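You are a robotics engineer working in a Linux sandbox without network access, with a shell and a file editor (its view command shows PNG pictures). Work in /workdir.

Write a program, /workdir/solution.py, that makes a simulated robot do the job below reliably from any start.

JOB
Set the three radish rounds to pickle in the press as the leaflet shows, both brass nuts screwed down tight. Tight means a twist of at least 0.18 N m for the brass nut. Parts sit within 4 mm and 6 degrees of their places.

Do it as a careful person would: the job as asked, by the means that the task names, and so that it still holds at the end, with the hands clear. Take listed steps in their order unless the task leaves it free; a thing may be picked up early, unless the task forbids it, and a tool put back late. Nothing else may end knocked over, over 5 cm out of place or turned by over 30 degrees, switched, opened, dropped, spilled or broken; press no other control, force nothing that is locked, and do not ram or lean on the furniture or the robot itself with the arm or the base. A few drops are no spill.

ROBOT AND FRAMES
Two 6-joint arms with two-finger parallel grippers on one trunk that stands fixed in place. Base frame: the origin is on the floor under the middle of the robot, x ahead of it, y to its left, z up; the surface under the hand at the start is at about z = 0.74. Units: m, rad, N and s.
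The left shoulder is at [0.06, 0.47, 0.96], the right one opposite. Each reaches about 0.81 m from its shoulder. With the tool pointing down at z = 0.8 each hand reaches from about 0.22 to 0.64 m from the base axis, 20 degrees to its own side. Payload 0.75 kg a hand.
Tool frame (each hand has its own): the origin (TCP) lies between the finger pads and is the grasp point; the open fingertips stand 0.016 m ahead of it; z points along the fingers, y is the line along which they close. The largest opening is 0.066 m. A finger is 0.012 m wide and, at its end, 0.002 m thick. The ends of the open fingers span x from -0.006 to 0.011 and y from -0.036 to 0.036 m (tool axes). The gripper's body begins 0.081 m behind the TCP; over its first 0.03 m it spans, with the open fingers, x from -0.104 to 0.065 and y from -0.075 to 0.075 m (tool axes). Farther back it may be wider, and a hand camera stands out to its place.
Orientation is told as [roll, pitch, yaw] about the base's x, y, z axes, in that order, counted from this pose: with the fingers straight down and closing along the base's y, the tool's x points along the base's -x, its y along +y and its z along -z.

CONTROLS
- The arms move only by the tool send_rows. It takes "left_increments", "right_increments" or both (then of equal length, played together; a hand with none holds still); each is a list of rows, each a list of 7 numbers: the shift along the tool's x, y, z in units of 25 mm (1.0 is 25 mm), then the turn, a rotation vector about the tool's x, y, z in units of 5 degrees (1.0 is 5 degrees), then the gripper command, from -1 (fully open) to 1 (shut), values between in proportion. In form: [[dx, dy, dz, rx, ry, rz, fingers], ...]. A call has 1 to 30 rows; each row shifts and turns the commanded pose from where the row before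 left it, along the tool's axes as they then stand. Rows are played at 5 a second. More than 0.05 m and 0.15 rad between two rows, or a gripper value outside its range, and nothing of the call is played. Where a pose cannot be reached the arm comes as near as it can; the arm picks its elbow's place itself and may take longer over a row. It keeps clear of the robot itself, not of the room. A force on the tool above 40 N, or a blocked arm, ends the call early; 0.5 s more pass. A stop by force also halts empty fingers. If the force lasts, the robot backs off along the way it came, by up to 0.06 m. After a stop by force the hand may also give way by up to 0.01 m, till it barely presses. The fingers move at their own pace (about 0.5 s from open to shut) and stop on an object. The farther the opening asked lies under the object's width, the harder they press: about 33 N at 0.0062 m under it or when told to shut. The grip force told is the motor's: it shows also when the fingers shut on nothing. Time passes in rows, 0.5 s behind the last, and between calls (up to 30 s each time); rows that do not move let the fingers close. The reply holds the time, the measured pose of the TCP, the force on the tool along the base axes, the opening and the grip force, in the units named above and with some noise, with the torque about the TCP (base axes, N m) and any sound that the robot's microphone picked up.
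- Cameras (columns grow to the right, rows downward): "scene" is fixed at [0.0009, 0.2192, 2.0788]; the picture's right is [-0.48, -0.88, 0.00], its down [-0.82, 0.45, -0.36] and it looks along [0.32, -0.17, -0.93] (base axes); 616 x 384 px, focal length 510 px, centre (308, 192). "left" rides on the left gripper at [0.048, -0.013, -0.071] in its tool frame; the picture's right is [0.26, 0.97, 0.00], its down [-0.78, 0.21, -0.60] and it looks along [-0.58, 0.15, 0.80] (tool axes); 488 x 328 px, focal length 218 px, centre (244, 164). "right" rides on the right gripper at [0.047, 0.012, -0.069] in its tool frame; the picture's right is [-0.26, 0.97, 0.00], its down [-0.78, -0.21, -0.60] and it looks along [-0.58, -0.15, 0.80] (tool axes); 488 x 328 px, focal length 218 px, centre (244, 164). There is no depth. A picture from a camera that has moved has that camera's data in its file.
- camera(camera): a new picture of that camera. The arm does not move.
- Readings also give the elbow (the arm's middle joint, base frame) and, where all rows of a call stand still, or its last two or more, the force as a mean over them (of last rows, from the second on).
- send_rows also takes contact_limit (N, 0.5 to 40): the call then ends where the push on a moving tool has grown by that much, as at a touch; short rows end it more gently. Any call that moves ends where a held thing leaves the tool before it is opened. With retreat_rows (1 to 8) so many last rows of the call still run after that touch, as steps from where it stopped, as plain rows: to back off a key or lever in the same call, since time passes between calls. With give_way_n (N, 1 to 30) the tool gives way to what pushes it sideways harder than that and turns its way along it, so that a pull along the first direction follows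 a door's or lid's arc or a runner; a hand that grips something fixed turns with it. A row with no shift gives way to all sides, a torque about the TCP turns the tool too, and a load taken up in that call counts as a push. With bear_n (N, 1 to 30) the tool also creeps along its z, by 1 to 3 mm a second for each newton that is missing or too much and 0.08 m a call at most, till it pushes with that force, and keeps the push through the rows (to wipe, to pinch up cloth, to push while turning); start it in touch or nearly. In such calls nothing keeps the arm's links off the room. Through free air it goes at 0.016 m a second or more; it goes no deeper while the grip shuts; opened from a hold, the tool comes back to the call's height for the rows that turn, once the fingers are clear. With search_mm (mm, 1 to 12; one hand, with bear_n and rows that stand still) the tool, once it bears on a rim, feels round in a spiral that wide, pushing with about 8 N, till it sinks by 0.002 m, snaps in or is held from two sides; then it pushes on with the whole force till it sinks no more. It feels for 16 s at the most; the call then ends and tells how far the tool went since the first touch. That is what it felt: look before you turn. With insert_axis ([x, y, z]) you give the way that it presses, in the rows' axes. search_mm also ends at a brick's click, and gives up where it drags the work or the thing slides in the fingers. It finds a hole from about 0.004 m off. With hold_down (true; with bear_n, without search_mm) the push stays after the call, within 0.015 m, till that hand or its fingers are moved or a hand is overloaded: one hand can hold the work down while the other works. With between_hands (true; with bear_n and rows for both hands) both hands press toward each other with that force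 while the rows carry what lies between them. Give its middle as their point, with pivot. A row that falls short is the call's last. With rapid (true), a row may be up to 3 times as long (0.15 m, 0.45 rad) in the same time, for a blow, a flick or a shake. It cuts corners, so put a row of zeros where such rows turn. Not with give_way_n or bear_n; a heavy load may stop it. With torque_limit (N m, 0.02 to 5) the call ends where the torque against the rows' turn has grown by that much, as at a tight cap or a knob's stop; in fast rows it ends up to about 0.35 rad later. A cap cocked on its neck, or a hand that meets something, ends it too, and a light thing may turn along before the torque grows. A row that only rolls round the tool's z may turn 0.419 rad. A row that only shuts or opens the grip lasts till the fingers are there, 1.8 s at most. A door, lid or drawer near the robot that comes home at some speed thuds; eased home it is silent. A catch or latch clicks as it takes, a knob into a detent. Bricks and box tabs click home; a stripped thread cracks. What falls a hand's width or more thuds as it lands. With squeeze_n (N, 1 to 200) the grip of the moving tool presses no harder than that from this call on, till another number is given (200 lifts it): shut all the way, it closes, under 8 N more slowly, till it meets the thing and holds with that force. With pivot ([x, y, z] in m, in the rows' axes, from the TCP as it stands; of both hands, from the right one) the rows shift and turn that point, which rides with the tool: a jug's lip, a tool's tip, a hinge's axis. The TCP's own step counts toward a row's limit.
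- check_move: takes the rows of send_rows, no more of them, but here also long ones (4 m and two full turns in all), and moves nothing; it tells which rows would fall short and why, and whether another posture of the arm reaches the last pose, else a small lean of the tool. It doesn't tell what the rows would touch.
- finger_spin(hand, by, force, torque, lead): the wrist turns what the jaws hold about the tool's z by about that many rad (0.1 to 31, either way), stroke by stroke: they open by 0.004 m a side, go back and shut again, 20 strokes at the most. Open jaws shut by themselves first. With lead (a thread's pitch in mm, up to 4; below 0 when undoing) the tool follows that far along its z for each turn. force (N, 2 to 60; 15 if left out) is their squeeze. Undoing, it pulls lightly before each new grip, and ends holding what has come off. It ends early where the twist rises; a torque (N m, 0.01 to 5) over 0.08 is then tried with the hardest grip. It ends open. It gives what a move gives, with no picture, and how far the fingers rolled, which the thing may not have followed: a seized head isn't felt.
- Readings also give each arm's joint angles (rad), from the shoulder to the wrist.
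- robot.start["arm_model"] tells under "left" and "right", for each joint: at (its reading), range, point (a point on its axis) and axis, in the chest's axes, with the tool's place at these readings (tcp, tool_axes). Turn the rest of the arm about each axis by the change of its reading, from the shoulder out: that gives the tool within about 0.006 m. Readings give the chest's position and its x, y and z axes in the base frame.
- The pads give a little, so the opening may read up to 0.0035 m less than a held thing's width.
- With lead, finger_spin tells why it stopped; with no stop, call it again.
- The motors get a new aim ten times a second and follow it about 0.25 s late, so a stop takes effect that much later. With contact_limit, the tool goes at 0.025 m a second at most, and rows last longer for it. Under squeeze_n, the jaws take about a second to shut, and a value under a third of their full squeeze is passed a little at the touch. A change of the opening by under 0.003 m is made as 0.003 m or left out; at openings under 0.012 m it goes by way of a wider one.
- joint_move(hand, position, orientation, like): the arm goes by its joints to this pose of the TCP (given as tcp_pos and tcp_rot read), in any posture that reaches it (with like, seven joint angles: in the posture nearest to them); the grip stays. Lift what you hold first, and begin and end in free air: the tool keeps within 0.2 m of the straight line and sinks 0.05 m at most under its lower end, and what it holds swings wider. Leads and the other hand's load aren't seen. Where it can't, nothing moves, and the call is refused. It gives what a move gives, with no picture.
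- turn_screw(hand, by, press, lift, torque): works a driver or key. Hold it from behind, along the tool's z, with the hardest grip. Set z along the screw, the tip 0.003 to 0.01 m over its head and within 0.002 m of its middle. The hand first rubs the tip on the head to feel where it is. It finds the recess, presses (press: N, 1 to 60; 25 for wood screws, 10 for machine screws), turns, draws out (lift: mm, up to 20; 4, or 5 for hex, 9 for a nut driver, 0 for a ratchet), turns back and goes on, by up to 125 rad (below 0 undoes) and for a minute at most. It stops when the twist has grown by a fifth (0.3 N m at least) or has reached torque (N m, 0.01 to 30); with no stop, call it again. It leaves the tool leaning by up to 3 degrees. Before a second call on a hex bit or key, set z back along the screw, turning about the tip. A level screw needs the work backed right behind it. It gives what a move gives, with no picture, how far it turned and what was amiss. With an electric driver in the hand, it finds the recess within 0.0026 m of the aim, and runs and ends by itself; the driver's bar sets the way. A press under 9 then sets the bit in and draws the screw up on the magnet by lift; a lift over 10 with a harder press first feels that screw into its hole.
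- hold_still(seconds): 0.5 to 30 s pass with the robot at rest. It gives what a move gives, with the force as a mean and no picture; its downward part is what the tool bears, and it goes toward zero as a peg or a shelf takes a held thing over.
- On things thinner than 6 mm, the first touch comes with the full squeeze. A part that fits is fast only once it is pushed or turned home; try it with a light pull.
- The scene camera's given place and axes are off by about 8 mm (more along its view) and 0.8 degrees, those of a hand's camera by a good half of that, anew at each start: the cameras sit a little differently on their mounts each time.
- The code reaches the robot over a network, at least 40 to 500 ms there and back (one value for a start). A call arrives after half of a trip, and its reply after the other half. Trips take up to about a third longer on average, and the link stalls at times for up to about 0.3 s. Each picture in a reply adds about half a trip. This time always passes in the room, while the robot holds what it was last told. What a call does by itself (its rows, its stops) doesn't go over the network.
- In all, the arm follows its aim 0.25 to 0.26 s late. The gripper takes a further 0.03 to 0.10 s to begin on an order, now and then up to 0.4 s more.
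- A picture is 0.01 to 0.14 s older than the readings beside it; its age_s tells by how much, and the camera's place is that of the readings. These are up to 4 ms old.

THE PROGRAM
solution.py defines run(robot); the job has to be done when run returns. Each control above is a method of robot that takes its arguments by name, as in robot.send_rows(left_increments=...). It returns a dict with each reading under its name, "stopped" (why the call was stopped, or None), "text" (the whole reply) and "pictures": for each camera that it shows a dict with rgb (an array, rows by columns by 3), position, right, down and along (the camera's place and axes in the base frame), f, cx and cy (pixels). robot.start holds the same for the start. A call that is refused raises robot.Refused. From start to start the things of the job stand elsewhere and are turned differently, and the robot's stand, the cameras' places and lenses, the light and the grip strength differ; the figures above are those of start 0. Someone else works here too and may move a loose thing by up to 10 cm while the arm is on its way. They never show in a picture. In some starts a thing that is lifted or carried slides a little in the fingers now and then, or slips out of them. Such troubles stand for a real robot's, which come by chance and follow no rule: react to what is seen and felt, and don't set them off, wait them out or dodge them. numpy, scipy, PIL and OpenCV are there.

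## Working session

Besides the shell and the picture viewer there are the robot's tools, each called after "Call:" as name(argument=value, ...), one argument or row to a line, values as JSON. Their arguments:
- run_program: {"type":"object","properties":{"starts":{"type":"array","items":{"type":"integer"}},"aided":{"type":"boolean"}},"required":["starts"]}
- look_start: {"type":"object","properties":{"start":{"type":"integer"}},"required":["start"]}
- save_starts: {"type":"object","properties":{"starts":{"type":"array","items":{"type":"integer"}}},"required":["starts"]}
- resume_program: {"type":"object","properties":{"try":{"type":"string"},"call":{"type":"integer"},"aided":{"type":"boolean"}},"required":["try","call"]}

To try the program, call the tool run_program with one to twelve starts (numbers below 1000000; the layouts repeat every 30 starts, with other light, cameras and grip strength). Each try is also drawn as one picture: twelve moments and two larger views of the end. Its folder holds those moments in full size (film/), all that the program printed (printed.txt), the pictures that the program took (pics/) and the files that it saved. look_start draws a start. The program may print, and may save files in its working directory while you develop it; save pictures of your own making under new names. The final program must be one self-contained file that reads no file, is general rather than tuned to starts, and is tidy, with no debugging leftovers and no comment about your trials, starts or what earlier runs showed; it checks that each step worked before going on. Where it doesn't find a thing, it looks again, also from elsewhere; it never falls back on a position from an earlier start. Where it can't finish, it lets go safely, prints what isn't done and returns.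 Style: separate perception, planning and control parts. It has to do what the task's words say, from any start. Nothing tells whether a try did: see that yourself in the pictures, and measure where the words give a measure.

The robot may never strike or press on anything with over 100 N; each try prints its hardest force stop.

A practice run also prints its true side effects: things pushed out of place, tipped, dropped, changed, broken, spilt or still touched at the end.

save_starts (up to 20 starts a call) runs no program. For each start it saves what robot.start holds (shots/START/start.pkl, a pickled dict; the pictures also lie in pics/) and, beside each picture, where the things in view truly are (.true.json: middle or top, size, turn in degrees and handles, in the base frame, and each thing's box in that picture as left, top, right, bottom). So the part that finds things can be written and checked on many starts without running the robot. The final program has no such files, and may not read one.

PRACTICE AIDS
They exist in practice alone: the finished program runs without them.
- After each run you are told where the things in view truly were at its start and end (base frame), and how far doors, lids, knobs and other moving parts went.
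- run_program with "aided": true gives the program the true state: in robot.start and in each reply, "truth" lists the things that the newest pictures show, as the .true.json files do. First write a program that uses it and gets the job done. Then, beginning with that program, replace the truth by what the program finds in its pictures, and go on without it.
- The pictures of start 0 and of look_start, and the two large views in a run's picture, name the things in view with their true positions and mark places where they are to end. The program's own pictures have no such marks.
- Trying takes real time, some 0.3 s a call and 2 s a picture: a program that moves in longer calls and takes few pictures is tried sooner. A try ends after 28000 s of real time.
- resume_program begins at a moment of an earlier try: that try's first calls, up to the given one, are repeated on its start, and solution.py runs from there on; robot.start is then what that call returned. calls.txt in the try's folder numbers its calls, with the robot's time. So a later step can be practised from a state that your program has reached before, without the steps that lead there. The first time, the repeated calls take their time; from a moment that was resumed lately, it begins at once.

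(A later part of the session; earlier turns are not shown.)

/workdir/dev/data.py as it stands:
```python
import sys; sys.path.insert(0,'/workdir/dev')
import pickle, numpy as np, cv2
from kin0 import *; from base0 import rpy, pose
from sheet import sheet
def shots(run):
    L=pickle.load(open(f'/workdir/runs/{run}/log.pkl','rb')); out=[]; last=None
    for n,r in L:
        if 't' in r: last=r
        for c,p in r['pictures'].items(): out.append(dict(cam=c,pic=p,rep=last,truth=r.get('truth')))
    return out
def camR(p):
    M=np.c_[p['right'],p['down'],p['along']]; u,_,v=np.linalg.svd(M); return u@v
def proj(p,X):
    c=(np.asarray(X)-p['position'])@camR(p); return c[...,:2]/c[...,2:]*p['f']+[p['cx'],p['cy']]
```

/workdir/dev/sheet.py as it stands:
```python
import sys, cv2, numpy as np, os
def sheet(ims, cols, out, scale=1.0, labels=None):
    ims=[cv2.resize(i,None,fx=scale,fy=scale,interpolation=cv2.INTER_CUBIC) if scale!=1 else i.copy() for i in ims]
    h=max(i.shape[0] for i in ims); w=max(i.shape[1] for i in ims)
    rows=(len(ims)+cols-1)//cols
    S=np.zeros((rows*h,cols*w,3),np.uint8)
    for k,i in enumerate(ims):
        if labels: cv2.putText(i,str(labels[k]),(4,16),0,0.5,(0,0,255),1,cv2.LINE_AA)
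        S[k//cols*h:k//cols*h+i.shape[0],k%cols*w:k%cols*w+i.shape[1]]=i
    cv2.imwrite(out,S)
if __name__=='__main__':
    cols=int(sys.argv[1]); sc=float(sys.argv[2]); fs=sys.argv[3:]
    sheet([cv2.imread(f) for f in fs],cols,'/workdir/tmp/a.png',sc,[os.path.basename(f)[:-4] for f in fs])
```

Call:
run_program(
  starts=[7],
  aided=true,
)

```text
start 7: the program ran to its end; ended at 35 s after 36 calls; force stops 0; side effects: none; picture: runs/009_start7/film.png
truly, at the start (base frame, m): radish round middle [0.344, 0.228, 0.751], turned -60.0 degrees; radish round middle [0.309, 0.087, 0.751], turned 22.0 degrees; radish round middle [0.298, -0.191, 0.751], turned -10.0 degrees; press tub middle [0.484, 0.046, 0.799], turned -92.0 degrees; drain grid middle [0.51, 0.318, 0.751], turned -12.0 degrees; pressing plate middle [0.644, 0.158, 0.76], turned -84.0 degrees; cross bar middle [0.497, -0.12, 0.748], turned 0.0 degrees; brass nut middle [0.612, -0.18, 0.749], turned -70.0 degrees; brass nut middle [0.494, -0.202, 0.749], turned 82.0 degrees; small cutting board middle [0.372, 0.07, 0.743], turned -90.0 degrees; noodle chute middle [0.497, 0.448, 0.764], turned 180.0 degrees; noodle chute middle [0.497, 0.518, 0.764], turned 180.0 degrees; thumb nut middle [0.437, -0.43, 0.75], turned -90.0 degrees
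truly, at the end (base frame, m): radish round middle [0.344, 0.228, 0.751], turned -60.0 degrees; radish round middle [0.309, 0.087, 0.751], turned 22.0 degrees; radish round middle [0.298, -0.191, 0.751], turned -10.0 degrees; press tub middle [0.479, 0.13, 0.799], turned -89.0 degrees; drain grid middle [0.49, 0.326, 0.751], turned -9.0 degrees; pressing plate middle [0.62, 0.241, 0.76], turned -84.0 degrees; cross bar middle [0.497, -0.12, 0.748], turned 0.0 degrees; brass nut middle [0.612, -0.18, 0.749], turned -70.0 degrees; brass nut middle [0.494, -0.202, 0.749], turned 82.0 degrees; noodle chute middle [0.497, 0.448, 0.764], turned 180.0 degrees; small cutting board middle [0.372, 0.07, 0.743], turned -90.0 degrees; thumb nut middle [0.437, -0.43, 0.75], turned -90.0 degrees; noodle chute middle [0.497, 0.518, 0.764], turned 180.0 degrees; thumb nut middle [0.437, -0.51, 0.75], turned -90.0 degrees; leaflet middle [0.82, 0.102, 0.873], turned -93.0 degrees; noodle chute middle [0.497, 0.588, 0.764], turned 180.0 degrees
766.7] err [ 0.9 -3.6  7.2] [-0.5 -0.3  0. ] F [-3.5, 1.7, 5.6] M [0.0, 0.06, 0.0] op 0.0
left t 11.5 at [625.2 220.2 766.6] err [ 3.3 -4.7 12.1] [-0.8 -0.8  0. ] F [-4.8, 2.2, 8.2] M [0.01, 0.0, 0.02] op 0.0
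left t 12.4 at [626.7 219.6 766.4] err [ 4.8 -5.3 16.9] [-1.  -1.   0.2] F [-5.7, 2.2, 12.0] M [0.05, 0.1, 0.03] op 0.0
    [([0.648, 0.155, 0.76], -85.0, 0)]
left t 13.7 at [625.1 221.6 766.6] err [  7.2 -18.3  17.1] [-1.5 -2.2 -0.5] F [4.8, -4.7, 8.8] M [0.0, 0.03, 0.09] op 0.0
    [([0.647, 0.157, 0.76], -85.0, 0)]
left t 15.0 at [620.  233.8 766.5] err [  6.2 -21.   17. ] [-1.6 -2.  -0.9] F [3.7, -4.9, 9.5] M [-0.02, 0.03, 0.01] op 0.0
    [([0.642, 0.169, 0.76], -85.0, 0)]
left t 16.3 at [616.4 248.4 766.9] err [  6.5 -21.5  17.4] [-1.5 -2.1 -0.6] F [2.7, -4.7, 10.4] M [-0.04, 0.01, 0.03] op 0.0
    [([0.639, 0.184, 0.76], -85.0, 0)]
left t 17.7 at [612.9 263.1 766.8] err [  7.  -21.8  17.3] [-1.4 -2.1 -1. ] F [3.9, -4.1, 9.5] M [-0.03, 0.01, 0.06] op 0.0
    [([0.635, 0.199, 0.76], -85.0, 0)]
left t 18.9 at [609.9 278.2 766.9] err [  8.  -21.7  17.4] [-1.4 -2.3 -0.9] F [3.5, -4.3, 9.5] M [-0.02, 0.09, 0.01] op 0.0
    [([0.633, 0.214, 0.76], -85.0, 0)]
left t 20.2 at [606.7 293.  767. ] err [  8.8 -21.9  17.5] [-1.5 -2.4 -1. ] F [2.9, -3.4, 11.0] M [-0.07, -0.03, 0.03] op 0.0
    [([0.629, 0.229, 0.76], -85.0, 0)]
left t 21.9 at [576.9 312.6 860.4] err [-1.  -2.2 -9.1] [-0.4  1.1 -0.3] F [3.5, -0.5, -0.5] M [0.01, -0.04, 0.0] op 0.0
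    [([0.62, 0.241, 0.76], -84.0, 0)]
left t 25.0 at [486.8 153.8 901.2] err [-0.9  0.8  1.2] [-0.1  0.3  0.5] F [-4.1, 3.2, -1.0] M [0.01, 0.01, 0.06] op 0.0661
    [([0.484, 0.046, 0.799], -92.0, 0)]
left t 26.5 at [490.2 152.2 810.9] err [ 2.5 -0.8  5.9] [-0.3 -0.3  0.2] F [0.3, 0.4, 0.4] M [0.01, 0.02, 0.07] op 0.0661
left t 27.6 at [489.7 152.4 809.4] err [ 2.  -0.6  4.4] [-0.3 -0.3  0.2] F [1.7, -0.3, 5.6] M [0.11, 0.28, -0.01] op 0.0177
left t 30.6 at [478.5 236.9 809.9] err [ -9.2 -33.1   4.9] [-1.7 -0.4 -2.2] F [1.7, -10.6, 4.6] M [-0.03, 0.37, 0.0] op 0.0177
    [([0.48, 0.129, 0.799], -89.0, 0)]
left t 31.7 at [477.2 237.3 809.9] err [-1.3  0.4 -0. ] [-0.2  0.3 -0.1] F [-1.5, 2.6, -4.4] M [-0.13, -0.25, -0.17] op 0.0177
left t 33.0 at [477.5 237.4 810.3] err [-1.   0.5  0.3] [-0.1  0.3 -0.1] F [-2.5, 1.4, -0.2] M [-0.05, 0.0, -0.02] op 0.0661
left t 34.2 at [476.4 236.7 899.2] err [ -2.1  -0.2 -10.7] [ 0.4  1.5 -0.1] F [1.1, -0.3, -2.1] M [-0.03, 0.0, 0.01] op 0.0661
    [([0.479, 0.13, 0.799], -89.0, 0)]
```

```bash
cd /workdir; tail -n +3 $(ls -d runs/*|tail -1)/printed.txt | cut -c1-170 | head -16
```

```text
left t 6.1 at [617.  222.4 813.3] err [-4.9 -2.5 -1.2] [-0.1  1.1  0.2] F [-4.6, 2.6, 1.3] M [0.03, 0.03, 0.03] op 0.0
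    [([0.644, 0.158, 0.76], -84.0, 0)]
left t 7.2 at [621.1 221.2 786.8] err [-0.8 -3.7  2.3] [-0.4  0.2 -0. ] F [-1.7, 0.1, 1.5] M [0.01, 0.01, 0.0] op 0.0
left t 8.1 at [621.1 221.2 776.3] err [-0.7 -3.7  1.8] [-0.4  0.2  0. ] F [-1.5, -0.2, 1.8] M [-0.02, 0.07, 0.01] op 0.0
left t 8.9 at [621.3 221.4 771.7] err [-0.6 -3.5  2.2] [-0.4  0.1  0.1] F [-1.9, 0.7, 0.5] M [0.01, 0.09, 0.03] op 0.0
left t 9.8 at [621.3 221.7 766.7] err [-0.6 -3.2  2.2] [-0.3  0.2  0. ] F [-2.6, 0.8, 1.9] M [-0.04, 0.05, 0.0] op 0.0
left t 10.6 at [622.7 221.3 766.7] err [ 0.9 -3.6  7.2] [-0.5 -0.3  0. ] F [-3.5, 1.7, 5.6] M [0.0, 0.06, 0.0] op 0.0
left t 11.5 at [625.2 220.2 766.6] err [ 3.3 -4.7 12.1] [-0.8 -0.8  0. ] F [-4.8, 2.2, 8.2] M [0.01, 0.0, 0.02] op 0.0
left t 12.4 at [626.7 219.6 766.4] err [ 4.8 -5.3 16.9] [-1.  -1.   0.2] F [-5.7, 2.2, 12.0] M [0.05, 0.1, 0.03] op 0.0
    [([0.648, 0.155, 0.76], -85.0, 0)]
left t 13.7 at [625.1 221.6 766.6] err [  7.2 -18.3  17.1] [-1.5 -2.2 -0.5] F [4.8, -4.7, 8.8] M [0.0, 0.03, 0.09] op 0.0
    [([0.647, 0.157, 0.76], -85.0, 0)]
left t 15.0 at [620.  233.8 766.5] err [  6.2 -21.   17. ] [-1.6 -2.  -0.9] F [3.7, -4.9, 9.5] M [-0.02, 0.03, 0.01] op 0.0
    [([0.642, 0.169, 0.76], -85.0, 0)]
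left t 16.3 at [616.4 248.4 766.9] err [  6.5 -21.5  17.4] [-1.5 -2.1 -0.6] F [2.7, -4.7, 10.4] M [-0.04, 0.01, 0.03] op 0.0
    [([0.639, 0.184, 0.76], -85.0, 0)]
```

```bash
mkdir -p /workdir/src && cd /workdir
cat > src/10_geometry.py <<'EOF'
# ======================================================================================
# Geometry: poses are 4 x 4 matrices, lengths are in metres
# ======================================================================================

MM = 0.001
UP = np.array([0.0, 0.0, 1.0])
TABLE_Z = 0.74


def rot_y(a):
    c, s = math.cos(a), math.sin(a)
    return np.array([[c, 0.0, s], [0.0, 1.0, 0.0], [-s, 0.0, c]])


def rot_z(a):
    c, s = math.cos(a), math.sin(a)
    return np.array([[c, -s, 0.0], [s, c, 0.0], [0.0, 0.0, 1.0]])


def rot_exp(vector):
    return cv2.Rodrigues(np.array(vector, float))[0]


def rot_log(matrix):
    return Rotation.from_matrix(matrix).as_rotvec()


def pose(position=(0, 0, 0), rotation=np.eye(3)):
    T = np.eye(4)
    T[:3, :3], T[:3, 3] = rotation, position
    return T


def flat_pose(x, y, yaw, z=TABLE_Z):
    return pose((x, y, z), rot_z(yaw))


def inverse(T):
    return pose(-T[:3, :3].T @ T[:3, 3], T[:3, :3].T)


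def apply(T, points):
    return np.asarray(points) @ T[:3, :3].T + T[:3, 3]


def shifted(T, offset):
    return pose(T[:3, 3] + offset, T[:3, :3])


def raised(T, height):
    return shifted(T, height * UP)


def nudged(T, step):
    """T after a shift and a rotation vector, both along its own axes."""
    return T @ pose(step[:3], rot_exp(step[3:6]))


def difference(A, B):
    """The step for which nudged(A, step) is B."""
    D = inverse(A) @ B
    return np.r_[D[:3, 3], rot_log(D[:3, :3])]


def blend(A, B, share):
    return nudged(A, share * difference(A, B))


def yaw_of(T):
    return math.atan2(T[1, 0], T[0, 0])


def tilt_of(T):
    return math.acos(min(1.0, max(-1.0, T[2, 2])))


def wrap(angle, period=2 * math.pi):
    return (angle + period / 2) % period - period / 2


def unit(vectors):
    vectors = np.asarray(vectors, float)
    return vectors / np.maximum(np.linalg.norm(vectors, axis=-1, keepdims=True), 1e-12)


def heading(angle):
    return np.array([math.cos(angle), math.sin(angle), 0.0])


def spread(shift_mm, turn_deg):
    """Covariance of a pose, along its own axes, from its standard deviations."""
    return np.diag(np.r_[np.ones(3) * shift_mm * MM, np.radians(np.ones(3) * turn_deg)] ** 2)


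EOF
cat > dev/head.py <<'EOF'
import sys, math, pickle, json, glob, time
import numpy as np, cv2
from scipy.spatial.transform import Rotation
from scipy.optimize import least_squares
sys.path.insert(0,'/workdir/dev')
from sheet import sheet
np.set_printoptions(suppress=True,precision=2,linewidth=200)
EOF
cat > dev/fing.py <<'EOF'
exec(open('/workdir/dev/head.py').read()); exec(open('/workdir/src/10_geometry.py').read())
from data import shots, camR
import base0
def samp(im,uv):
    uv=uv.astype(np.float32); return cv2.remap(im,uv[...,0],uv[...,1],cv2.INTER_LINEAR,borderMode=cv2.BORDER_REPLICATE)
items=[]  # (group, hand, rgb, opening, nominal mount)
def add(g,h,pic,rep):
    p,R=base0.pose(rep,h); M=inverse(pose(p,R))@pose(pic['position'],camR(pic)); items.append([g,h,pic['rgb'],rep[h+'_opening'],M])
for s in range(30):
    d=pickle.load(open(f'/workdir/shots/{s}/start.pkl','rb'))
    for h in ('left','right'): add((s,h),h,d['pictures'][h],d)
for run,st in (('005_start11',11),('006_start7',7)):
    for k,s in enumerate(shots(run)):
        h=s['cam']
        if h!='scene' and (0.01<s['rep'][h+'_opening']<0.06 and s['rep'][h+'_tcp_pos'][2]>0.95): add((st,h),h,s['pic'],s['rep'])
NOM={}
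for h in ('left','right'):
    Ms=[i[4] for i in items[:60] if i[1]==h]; NOM[h]=nudged(Ms[0],np.mean([difference(Ms[0],M) for M in Ms],0)); print(h,(NOM[h][:3,3]*1e3),np.array2string(NOM[h][:3,:3].T,precision=4))
# shape: xf, xb, thick, front slope, outer slope, back slope, ztip, inner gap
def model(sh,op):
    xf,xb,th,sf,so,sb,zt,gap=sh; P=[];T=[];O=[]
    for s in (-1,1):
        y=op/2+gap; d=np.linspace(.003,.032,14)[:,None]
        a=np.array([sf,s*so,-1]); P.append(np.array([xf,s*(y+th),zt])+d*a); T.append(np.tile(a,(14,1))); O.append(np.tile([1,s*1.,0.3],(14,1)))
        d=np.linspace(.003,.036,14)[:,None]
        a=np.array([-sb,0,-1]); P.append(np.array([xb,s*y,zt])+d*a); T.append(np.tile(a,(14,1))); O.append(np.tile([-1,-s*1.,0.3],(14,1)))
        d=np.linspace(.2,.8,6)[:,None]; P.append(np.array([xb,s*y,zt])+d*[xf-xb,0,0]); T.append(np.tile([1.,0,0],(6,1))); O.append(np.tile([0,-s*1.,1],(6,1)))
    return np.vstack(P),np.vstack(T),np.vstack(O)
def pj(h,m,P):
    M=NOM[h]@np.eye(4); C=pose(M[:3,3]+m[:3],rot_exp(m[3:6])@M[:3,:3]); c=apply(inverse(C),P); return c[:,:2]/c[:,2:]*218*(1+m[6])+[243.5,163.5]
def meas(it,m,sh,rng):
    P,T,O=model(sh,it[3]); h=it[1]; uv=pj(h,m,P); t=unit(pj(h,m,P+1e-4*T)-uv); n=np.c_[-t[:,1],t[:,0]]
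    n*=np.sign((n*(pj(h,m,P+1e-4*O)-uv)).sum(1))[:,None]
    s=np.arange(-rng-2,rng+2.01,.5); G=uv[:,None]+s[None,:,None]*n[:,None]; g=it[2].astype(np.float32).max(2)
    f=sum(samp(g,G+k*t[:,None]) for k in (-1.5,0,1.5))/3; d=np.gradient(cv2.GaussianBlur(f,(9,1),1.2),axis=1)
    inside=np.c_[f[:,:5],f[:,:-5]]; sc=d*(inside<120); sc[:,:3]=0; sc[:,-3:]=0
    i=sc.argmax(1).clip(1,len(s)-2); r=np.arange(len(i)); a,b,c=d[r,i-1],d[r,i],d[r,i+1]
    o=s[i]+.25*(a-c)/np.minimum(a-2*b+c,-1e-9); ok=(sc[r,i]>6)&(uv[:,0]>3)&(uv[:,0]<485)&(uv[:,1]<325)
    return np.where(ok)[0],(uv+o[:,None]*n)[ok],n[ok]
sh=np.array([.006,-.006,.002,.33,.33,.33,.016,0]); G=sorted({i[0] for i in items}); Mt={g:np.zeros(7) for g in G}
sig=np.r_[[.004]*3,[.008]*3,.012]
for outer in range(5):
    for g in G:
        its=[i for i in items if i[0]==g]
        for rng in ((30,20,12,6,3) if outer<3 else (3,)):
            for i in its: i[5:]=[meas(i,Mt[g],sh,rng)]
            f=lambda m:np.concatenate([((pj(i[1],m,model(sh,i[3])[0][i[5][0]])-i[5][1])*i[5][2]).sum(1)/max(.5,rng/5) for i in its])
            x=Mt[g]
            for k in range(3):
                r=f(x); J=np.array([(f(x+1e-6*e)-r)/1e-6 for e in np.eye(7)]).T; w=1/(1+r*r); x=x-np.linalg.solve(J.T@(J*w[:,None])+np.diag(sig**-2),J.T@(w*r)+x/sig**2)
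            Mt[g]=x
    for k in range(4):
        H=np.diag(1/np.array([.01,.01,.01,1,1,1,.01,.002])**2); gr=np.zeros(8); keep={}; rs=[]
        for g in G:
            its=[i for i in items if i[0]==g]
            f=lambda m,sh:np.concatenate([((pj(i[1],m,model(sh,i[3])[0][i[5][0]])-i[5][1])*i[5][2]).sum(1)/.5 for i in its])
            x=Mt[g]; r=f(x,sh); w=1/(1+r*r); rs.append(np.median(abs(r))*.5)
            J=np.array([(f(x+1e-6*e,sh)-r)/1e-6 for e in np.eye(7)]).T; K=np.array([(f(x,sh+1e-6*e)-r)/1e-6 for e in np.eye(8)]).T
            B=np.linalg.inv(J.T@(J*w[:,None])+np.diag(sig**-2)); C=K.T@(J*w[:,None]); gd=J.T@(w*r)+x/sig**2
            H+=K.T@(K*w[:,None])-C@B@C.T; gr+=K.T@(w*r)-C@B@gd; keep[g]=B,C,gd
        st=-np.linalg.solve(H,gr); sh+=st
        for g,(B,C,gd) in keep.items(): Mt[g]-=B@(gd+C.T@st)
    print(np.r_[sh[:3]*1e3,sh[3:6]*100,sh[6:]*1e3],np.median(rs),max(rs))
A=np.array([Mt[g] for g in G]); print('mean',A.mean(0)*1e3,'sd',A.std(0)*1e3)
for g in ((7,'left'),(7,'right')): print(g,Mt[g]*1e3)
ims=[]
for i in items[60:66]:
    im=i[2][:,:,::-1].copy()
    for u in pj(i[1],Mt[i[0]],model(sh,i[3])[0]): cv2.circle(im,tuple(np.round(u).astype(int)),1,(0,0,255),-1)
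    ims.append(im)
sheet(ims,3,'/workdir/tmp/a.png')
EOF
cd dev; time python3 fing.py
```

```text
left [ 48.06 -12.83 -71.46] [[ 0.2558  0.9667  0.0002]
 [-0.7759  0.2054 -0.5965]
 [-0.5767  0.1524  0.8026]]
right [ 48.01  12.77 -71.81] [[-0.2562  0.9666  0.0003]
 [-0.7757 -0.2054 -0.5968]
 [-0.5768 -0.1531  0.8024]]
[ 9.65 -3.96  3.27 21.28 41.31 16.7  10.63  1.04] 0.21706424899362722 0.5927996748591053
[ 8.26 -3.95  0.85 23.54 31.54 17.71 16.47  1.78] 0.1469894606683555 0.3692338497107843
[ 7.71 -3.4  -0.76 24.28 29.41 17.44 19.84  1.78] 0.13286440370723457 0.36029843248886295
[ 7.77 -3.28 -0.79 24.31 29.96 17.24 19.58  1.64] 0.12569390771002295 0.3640036309328764
[ 7.83 -3.18 -0.75 24.32 29.94 17.23 19.41  1.57] 0.12629678018178486 0.3645667540219917
mean [-0.   -0.19  0.    1.19 -0.06  0.17 -3.6 ] sd [ 3.12  3.29  4.37 23.01  4.57  5.38  7.26]
(7, 'left') [-4.82  0.4  -0.24 25.82 -1.35  5.16 -2.7 ]
(7, 'right') [ -1.96  -6.18  -1.77 -10.29   2.17  -2.66  -9.35]
real	0m18.017s
user	0m16.994s
sys	0m0.360s
```

View /workdir/tmp/a.png

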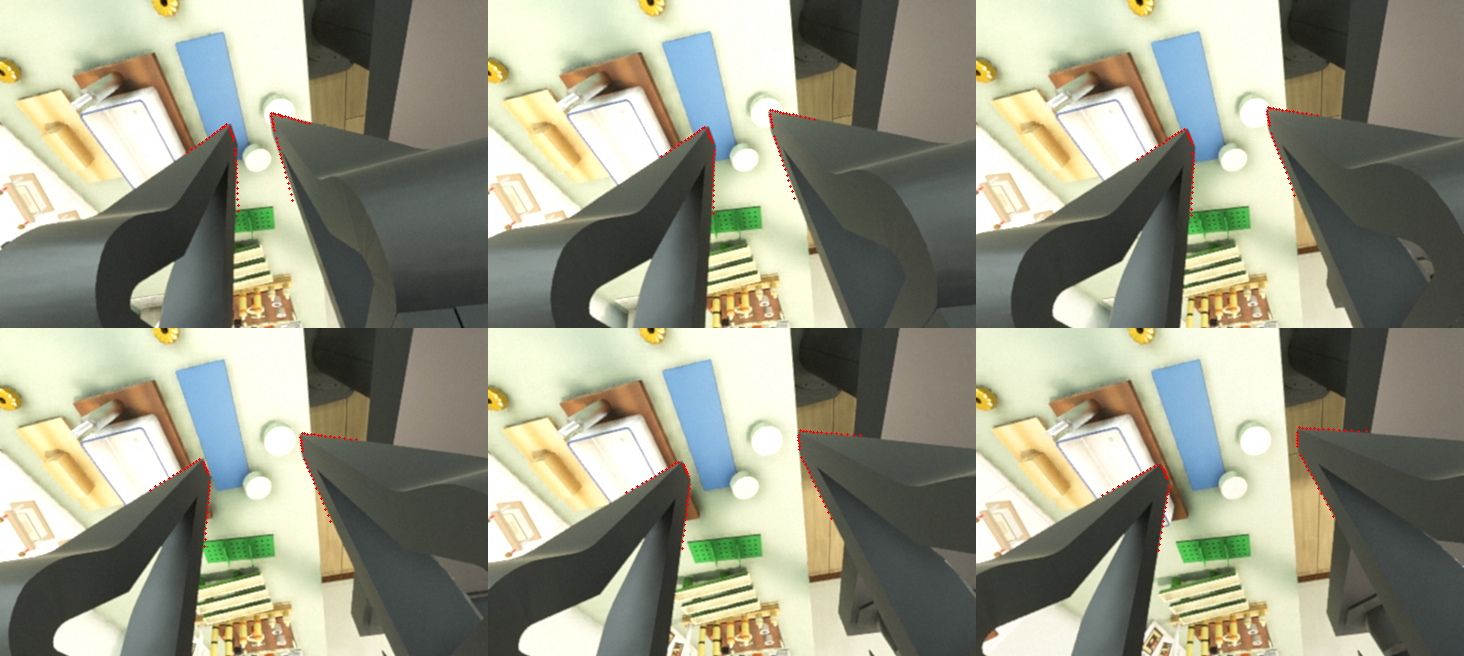

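```bash
cd /workdir; ls; ls dev src runs tmp | head -100; cat src/10_geometry.py
```

```text
dev
pics
runs
shots
solution.py
src
start0
tmp
dev:
base0.py
bot1.py
data.py
fing.py
fit0.py
head.py
kin0.py
sheet.py
t1.py
t2.py
t3.py
t4.py
t5.py
t6.py
t7.py

runs:
003_start3
004_start0
005_start11
006_start7
007_start7
008_start7
009_start7

src:
10_geometry.py

tmp:
a.png
b.png
cal_006_start7.pkl
scenes0.png
scenes1.png
scenes2.png
scenes3.png
scenes4.png
# ======================================================================================
# Geometry: poses are 4 x 4 matrices, lengths are in metres
# ======================================================================================

MM = 0.001
UP = np.array([0.0, 0.0, 1.0])
TABLE_Z = 0.74


def rot_y(a):
    c, s = math.cos(a), math.sin(a)
    return np.array([[c, 0.0, s], [0.0, 1.0, 0.0], [-s, 0.0, c]])


def rot_z(a):
    c, s = math.cos(a), math.sin(a)
    return np.array([[c, -s, 0.0], [s, c, 0.0], [0.0, 0.0, 1.0]])


def rot_exp(vector):
    return cv2.Rodrigues(np.array(vector, float))[0]


def rot_log(matrix):
    return Rotation.from_matrix(matrix).as_rotvec()


def pose(position=(0, 0, 0), rotation=np.eye(3)):
    T = np.eye(4)
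    T[:3, :3], T[:3, 3] = rotation, position
    return T


def flat_pose(x, y, yaw, z=TABLE_Z):
    return pose((x, y, z), rot_z(yaw))


def inverse(T):
    return pose(-T[:3, :3].T @ T[:3, 3], T[:3, :3].T)


def apply(T, points):
    return np.asarray(points) @ T[:3, :3].T + T[:3, 3]


def shifted(T, offset):
    return pose(T[:3, 3] + offset, T[:3, :3])


def raised(T, height):
    return shifted(T, height * UP)


def nudged(T, step):
    """T after a shift and a rotation vector, both along its own axes."""
    return T @ pose(step[:3], rot_exp(step[3:6]))


def difference(A, B):
    """The step for which nudged(A, step) is B."""
    D = inverse(A) @ B
    return np.r_[D[:3, 3], rot_log(D[:3, :3])]


def blend(A, B, share):
    return nudged(A, share * difference(A, B))


def yaw_of(T):
    return math.atan2(T[1, 0], T[0, 0])


def tilt_of(T):
    return math.acos(min(1.0, max(-1.0, T[2, 2])))


def wrap(angle, period=2 * math.pi):
    return (angle + period / 2) % period - period / 2


def unit(vectors):
    vectors = np.asarray(vectors, float)
    return vectors / np.maximum(np.linalg.norm(vectors, axis=-1, keepdims=True), 1e-12)


def heading(angle):
    return np.array([math.cos(angle), math.sin(angle), 0.0])


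def spread(shift_mm, turn_deg):
    """Covariance of a pose, along its own axes, from its standard deviations."""
    return np.diag(np.r_[np.ones(3) * shift_mm * MM, np.radians(np.ones(3) * turn_deg)] ** 2)
```

```bash
cd /workdir; cat dev/kin0.py dev/base0.py dev/bot1.py dev/data.py dev/sheet.py dev/head.py
```

```text
import numpy as np
from scipy.spatial.transform import Rotation as Rot
SIDE={'left':-1.0,'right':1.0}
def rx(a): c,s=np.cos(a),np.sin(a); return np.array([[1,0,0],[0,c,-s],[0,s,c]])
def ry(a): c,s=np.cos(a),np.sin(a); return np.array([[c,0,s],[0,1,0],[-s,0,c]])
def rz(a): c,s=np.cos(a),np.sin(a); return np.array([[c,-s,0],[s,c,0],[0,0,1]])
def shoulder(h): return np.array([0.06,-0.47*SIDE[h],0.96])
def fk(h,q):
    s=SIDE[h]
    R=rz(s*q[0])@ry(q[1]); p=shoulder(h)+R@[0.06,0,0.3]
    R=R@ry(q[2]); p=p+R@[0,0,0.3]
    R=R@rz(s*q[3])@ry(q[4])@rz(s*q[5])
    return p+R@[0,0,0.2],R
L1=np.hypot(.06,.3); A1=np.arctan2(.06,.3)
def ik(h,p,R):
    s=SIDE[h]
    w=p-0.2*R[:,2]-shoulder(h)
    r=np.hypot(w[0],w[1]); d=np.linalg.norm(w)
    c=(d*d-L1*L1-0.09)/(2*L1*0.3)
    if abs(c)>1: return None
    b=np.arccos(c)
    q1=np.arctan2(w[1],w[0]); q2=np.arctan2(r,w[2])-np.arctan2(0.3*np.sin(b),L1+0.3*np.cos(b))-A1; q3=b+A1
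    M=(rz(q1)@ry(q2+q3)).T@R
    q5=np.arccos(np.clip(M[2,2],-1,1)); q4=np.arctan2(M[1,2],M[0,2]); q6=np.arctan2(M[2,1],-M[2,0])
    return np.array([s*q1,q2,q3,s*q4,q5,s*q6])
def q6(rep,h): return np.array(rep[h+'_joint angles'])[[0,1,3,4,5,6]]
def ori(yaw,lean=0,az=0):
    """yaw about vertical, then lean the fingers toward azimuth az (degrees)"""
    a=np.radians(az)
    return Rot.from_rotvec(np.radians(lean)*np.array([np.sin(a),-np.cos(a),0])).as_matrix()@rz(np.radians(yaw))@np.diag([-1.,1,-1])
def azim(h,p): d=np.array(p)-shoulder(h); return np.degrees(np.arctan2(d[1],d[0]))
def ok(h,p,R):
    q=ik(h,np.array(p,float),R)
    return q is not None and q[1]<1.15 and q[2]>0.28 and abs(q[5])<3 and q[4]<2.15
import numpy as np, pickle, os, time
from scipy.spatial.transform import Rotation as Rot
R0 = np.diag([-1., 1., -1.])
def rpy(r): return Rot.from_euler('xyz', r).as_matrix() @ R0
def pose(rep, h): return np.array(rep[h+'_tcp_pos']), rpy(rep[h+'_tcp_rot'])
LOG=[]
class Bot:
    def __init__(s, robot):
        s.r=robot; s.last=robot.start; s.cmd={h:pose(robot.start,h) for h in ('left','right')}; s.g={'left':-1,'right':-1}
        s.log('start',robot.start)
    def log(s,name,rep):
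        LOG.append((name,rep)); s.last=rep
    def rows(s,h,p,R,step=0.04,astep=0.14,g=None):
        p0,Ra=s.cmd[h]
        if g is not None: s.g[h]=g
        rv=Rot.from_matrix(Ra.T@R).as_rotvec()
        n=int(max(1,np.ceil(np.linalg.norm(p-p0)/step),np.ceil(np.linalg.norm(rv)/astep)))
        out=[];Rc=Ra
        for i in range(n):
            d=Rc.T@((p-p0)/n)
            out.append(list(map(float,np.r_[d/0.025,rv/n/np.radians(5),s.g[h]])))
            Rc=Rc@Rot.from_rotvec(rv/n).as_matrix()
        s.cmd[h]=(np.array(p,float),R)
        return out
    def go(s,h,p,r,g=None,step=0.04,**kw):
        R=rpy(r) if np.ndim(r)==1 else r
        rows=s.rows(h,np.array(p,float),R,step=step,g=g)
        for i in range(0,len(rows),30):
            rep=s.r.send_rows(**{h+'_increments':rows[i:i+30]},**kw)
            s.log('go '+h,rep)
        pm,Rm=pose(rep,h)
        print(h,'t',rep['t'],'cmd',np.round(p,4),'err',np.round((pm-p)*1000,1),np.round(np.degrees(Rot.from_matrix(Rm@R.T).as_rotvec()),2),'F',rep[h+'_ft_force'],'op',rep[h+'_opening'],rep['stopped'],list(rep['pictures']))
        return rep
    def cam(s,c):
        rep=s.r.camera(camera=c); s.log('cam '+c,rep); return rep
    def save(s): pickle.dump(LOG,open('log.pkl','wb'))
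import pickle
R0 = np.diag([-1., 1., -1.])
def rpy(r): return Rot.from_euler('xyz', r).as_matrix() @ R0
def pose(rep, h): return np.array(rep[h+'_tcp_pos']), rpy(rep[h+'_tcp_rot'])
def rv(R): return Rot.from_matrix(R).as_rotvec()
def ex(v): return Rot.from_rotvec(v).as_matrix()
np.set_printoptions(suppress=True,precision=1,linewidth=200)
LOG=[]
class Bot:
    def __init__(s, robot, off):
        s.r=robot; s.last=robot.start; s.cmd={h:pose(robot.start,h) for h in SIDE}; s.g={'left':-1,'right':-1}
        s.off={h:np.radians(off[h]) for h in SIDE}; s.log('start',robot.start)
        s.goal={h:s.true(h) for h in SIDE}
    def log(s,name,rep):
        rep=dict(rep); rep['cmd']=dict(s.cmd); LOG.append((name,rep))
        if 't' in rep: s.last=rep
    def q(s,h): return ik(h,*pose(s.last,h))
    def true(s,h): return fk(h,s.q(h)+s.off[h])
    def send(s,h,poses,**kw):
        rows=[]
        for p,R in poses:
            p0,Ra=s.cmd[h]; v=rv(Ra.T@R); n=int(max(1,np.ceil(np.linalg.norm(p-p0)/0.048),np.ceil(np.linalg.norm(v)/0.148)))
            for k in range(n): rows.append(list(map(float,np.r_[(Ra@ex(v*k/n)).T@(p-p0)/n/0.025,v/n/np.radians(5),s.g[h]])))
            s.cmd[h]=(p,R)
        for i in range(0,len(rows),30):
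            rep=s.r.send_rows(**{h+'_increments':rows[i:i+30]},**kw); s.log('go '+h,rep)
        s.note(rep); return rep
    def note(s,rep):
        x=[x for x in rep['text'].split('\n') if not any(x.startswith(k) for k in ('left_','right_','chest','t:','left joints','right joints'))]
        if x: print('   >>',x,rep['stopped'])
    def go(s,h,p,R=None,g=None,step=0.035,quiet=False,**kw):
        p0,Ra=s.goal[h]; p=np.array(p,float); R=Ra if R is None else R
        if g is not None: s.g[h]=g
        v=rv(Ra.T@R); n=int(max(1,np.ceil(np.linalg.norm(p-p0)/step),np.ceil(np.linalg.norm(v)/0.13)))
        rep=s.send(h,[fk(h,ik(h,p0+(p-p0)*k/n,Ra@ex(v*k/n))-s.off[h]) for k in range(1,n+1)],**kw)
        s.goal[h]=(p,R)
        if not quiet: s.show(h)
        return rep
    def show(s,h):
        p,R=s.goal[h]; pm,Rm=s.true(h); rep=s.last
        print(h,'t',rep['t'],'at',pm*1e3,'err',(pm-p)*1e3,np.degrees(rv(Rm@R.T)),'F',rep[h+'_ft_force'],'M',rep[h+'_moment'],'op',rep[h+'_opening'])
    def cam(s,c,name=None):
        rep=s.r.camera(camera=c); s.log('cam '+c,rep)
        if name: print('   ',[(t['centre'],t['yaw'],t['tilt']) for t in rep['truth'] if t['name']==name])
        return rep
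    def save(s): pickle.dump(LOG,open('log.pkl','wb'))
OFF7={'right':[-1.08,0.92,-1.29,1.72,2.86,-1.08],'left':[-2.,-0.2,0.39,5.73,-0.49,4.53]}
import sys; sys.path.insert(0,'/workdir/dev')
import pickle, numpy as np, cv2
from kin0 import *; from base0 import rpy, pose
from sheet import sheet
def shots(run):
    L=pickle.load(open(f'/workdir/runs/{run}/log.pkl','rb')); out=[]; last=None
    for n,r in L:
        if 't' in r: last=r
        for c,p in r['pictures'].items(): out.append(dict(cam=c,pic=p,rep=last,truth=r.get('truth')))
    return out
def camR(p):
    M=np.c_[p['right'],p['down'],p['along']]; u,_,v=np.linalg.svd(M); return u@v
def proj(p,X):
    c=(np.asarray(X)-p['position'])@camR(p); return c[...,:2]/c[...,2:]*p['f']+[p['cx'],p['cy']]
import sys, cv2, numpy as np, os
def sheet(ims, cols, out, scale=1.0, labels=None):
    ims=[cv2.resize(i,None,fx=scale,fy=scale,interpolation=cv2.INTER_CUBIC) if scale!=1 else i.copy() for i in ims]
    h=max(i.shape[0] for i in ims); w=max(i.shape[1] for i in ims)
    rows=(len(ims)+cols-1)//cols
    S=np.zeros((rows*h,cols*w,3),np.uint8)
    for k,i in enumerate(ims):
        if labels: cv2.putText(i,str(labels[k]),(4,16),0,0.5,(0,0,255),1,cv2.LINE_AA)
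        S[k//cols*h:k//cols*h+i.shape[0],k%cols*w:k%cols*w+i.shape[1]]=i
    cv2.imwrite(out,S)
if __name__=='__main__':
    cols=int(sys.argv[1]); sc=float(sys.argv[2]); fs=sys.argv[3:]
    sheet([cv2.imread(f) for f in fs],cols,'/workdir/tmp/a.png',sc,[os.path.basename(f)[:-4] for f in fs])
import sys, math, pickle, json, glob, time
import numpy as np, cv2
from scipy.spatial.transform import Rotation
from scipy.optimize import least_squares
sys.path.insert(0,'/workdir/dev')
from sheet import sheet
np.set_printoptions(suppress=True,precision=2,linewidth=200)
```

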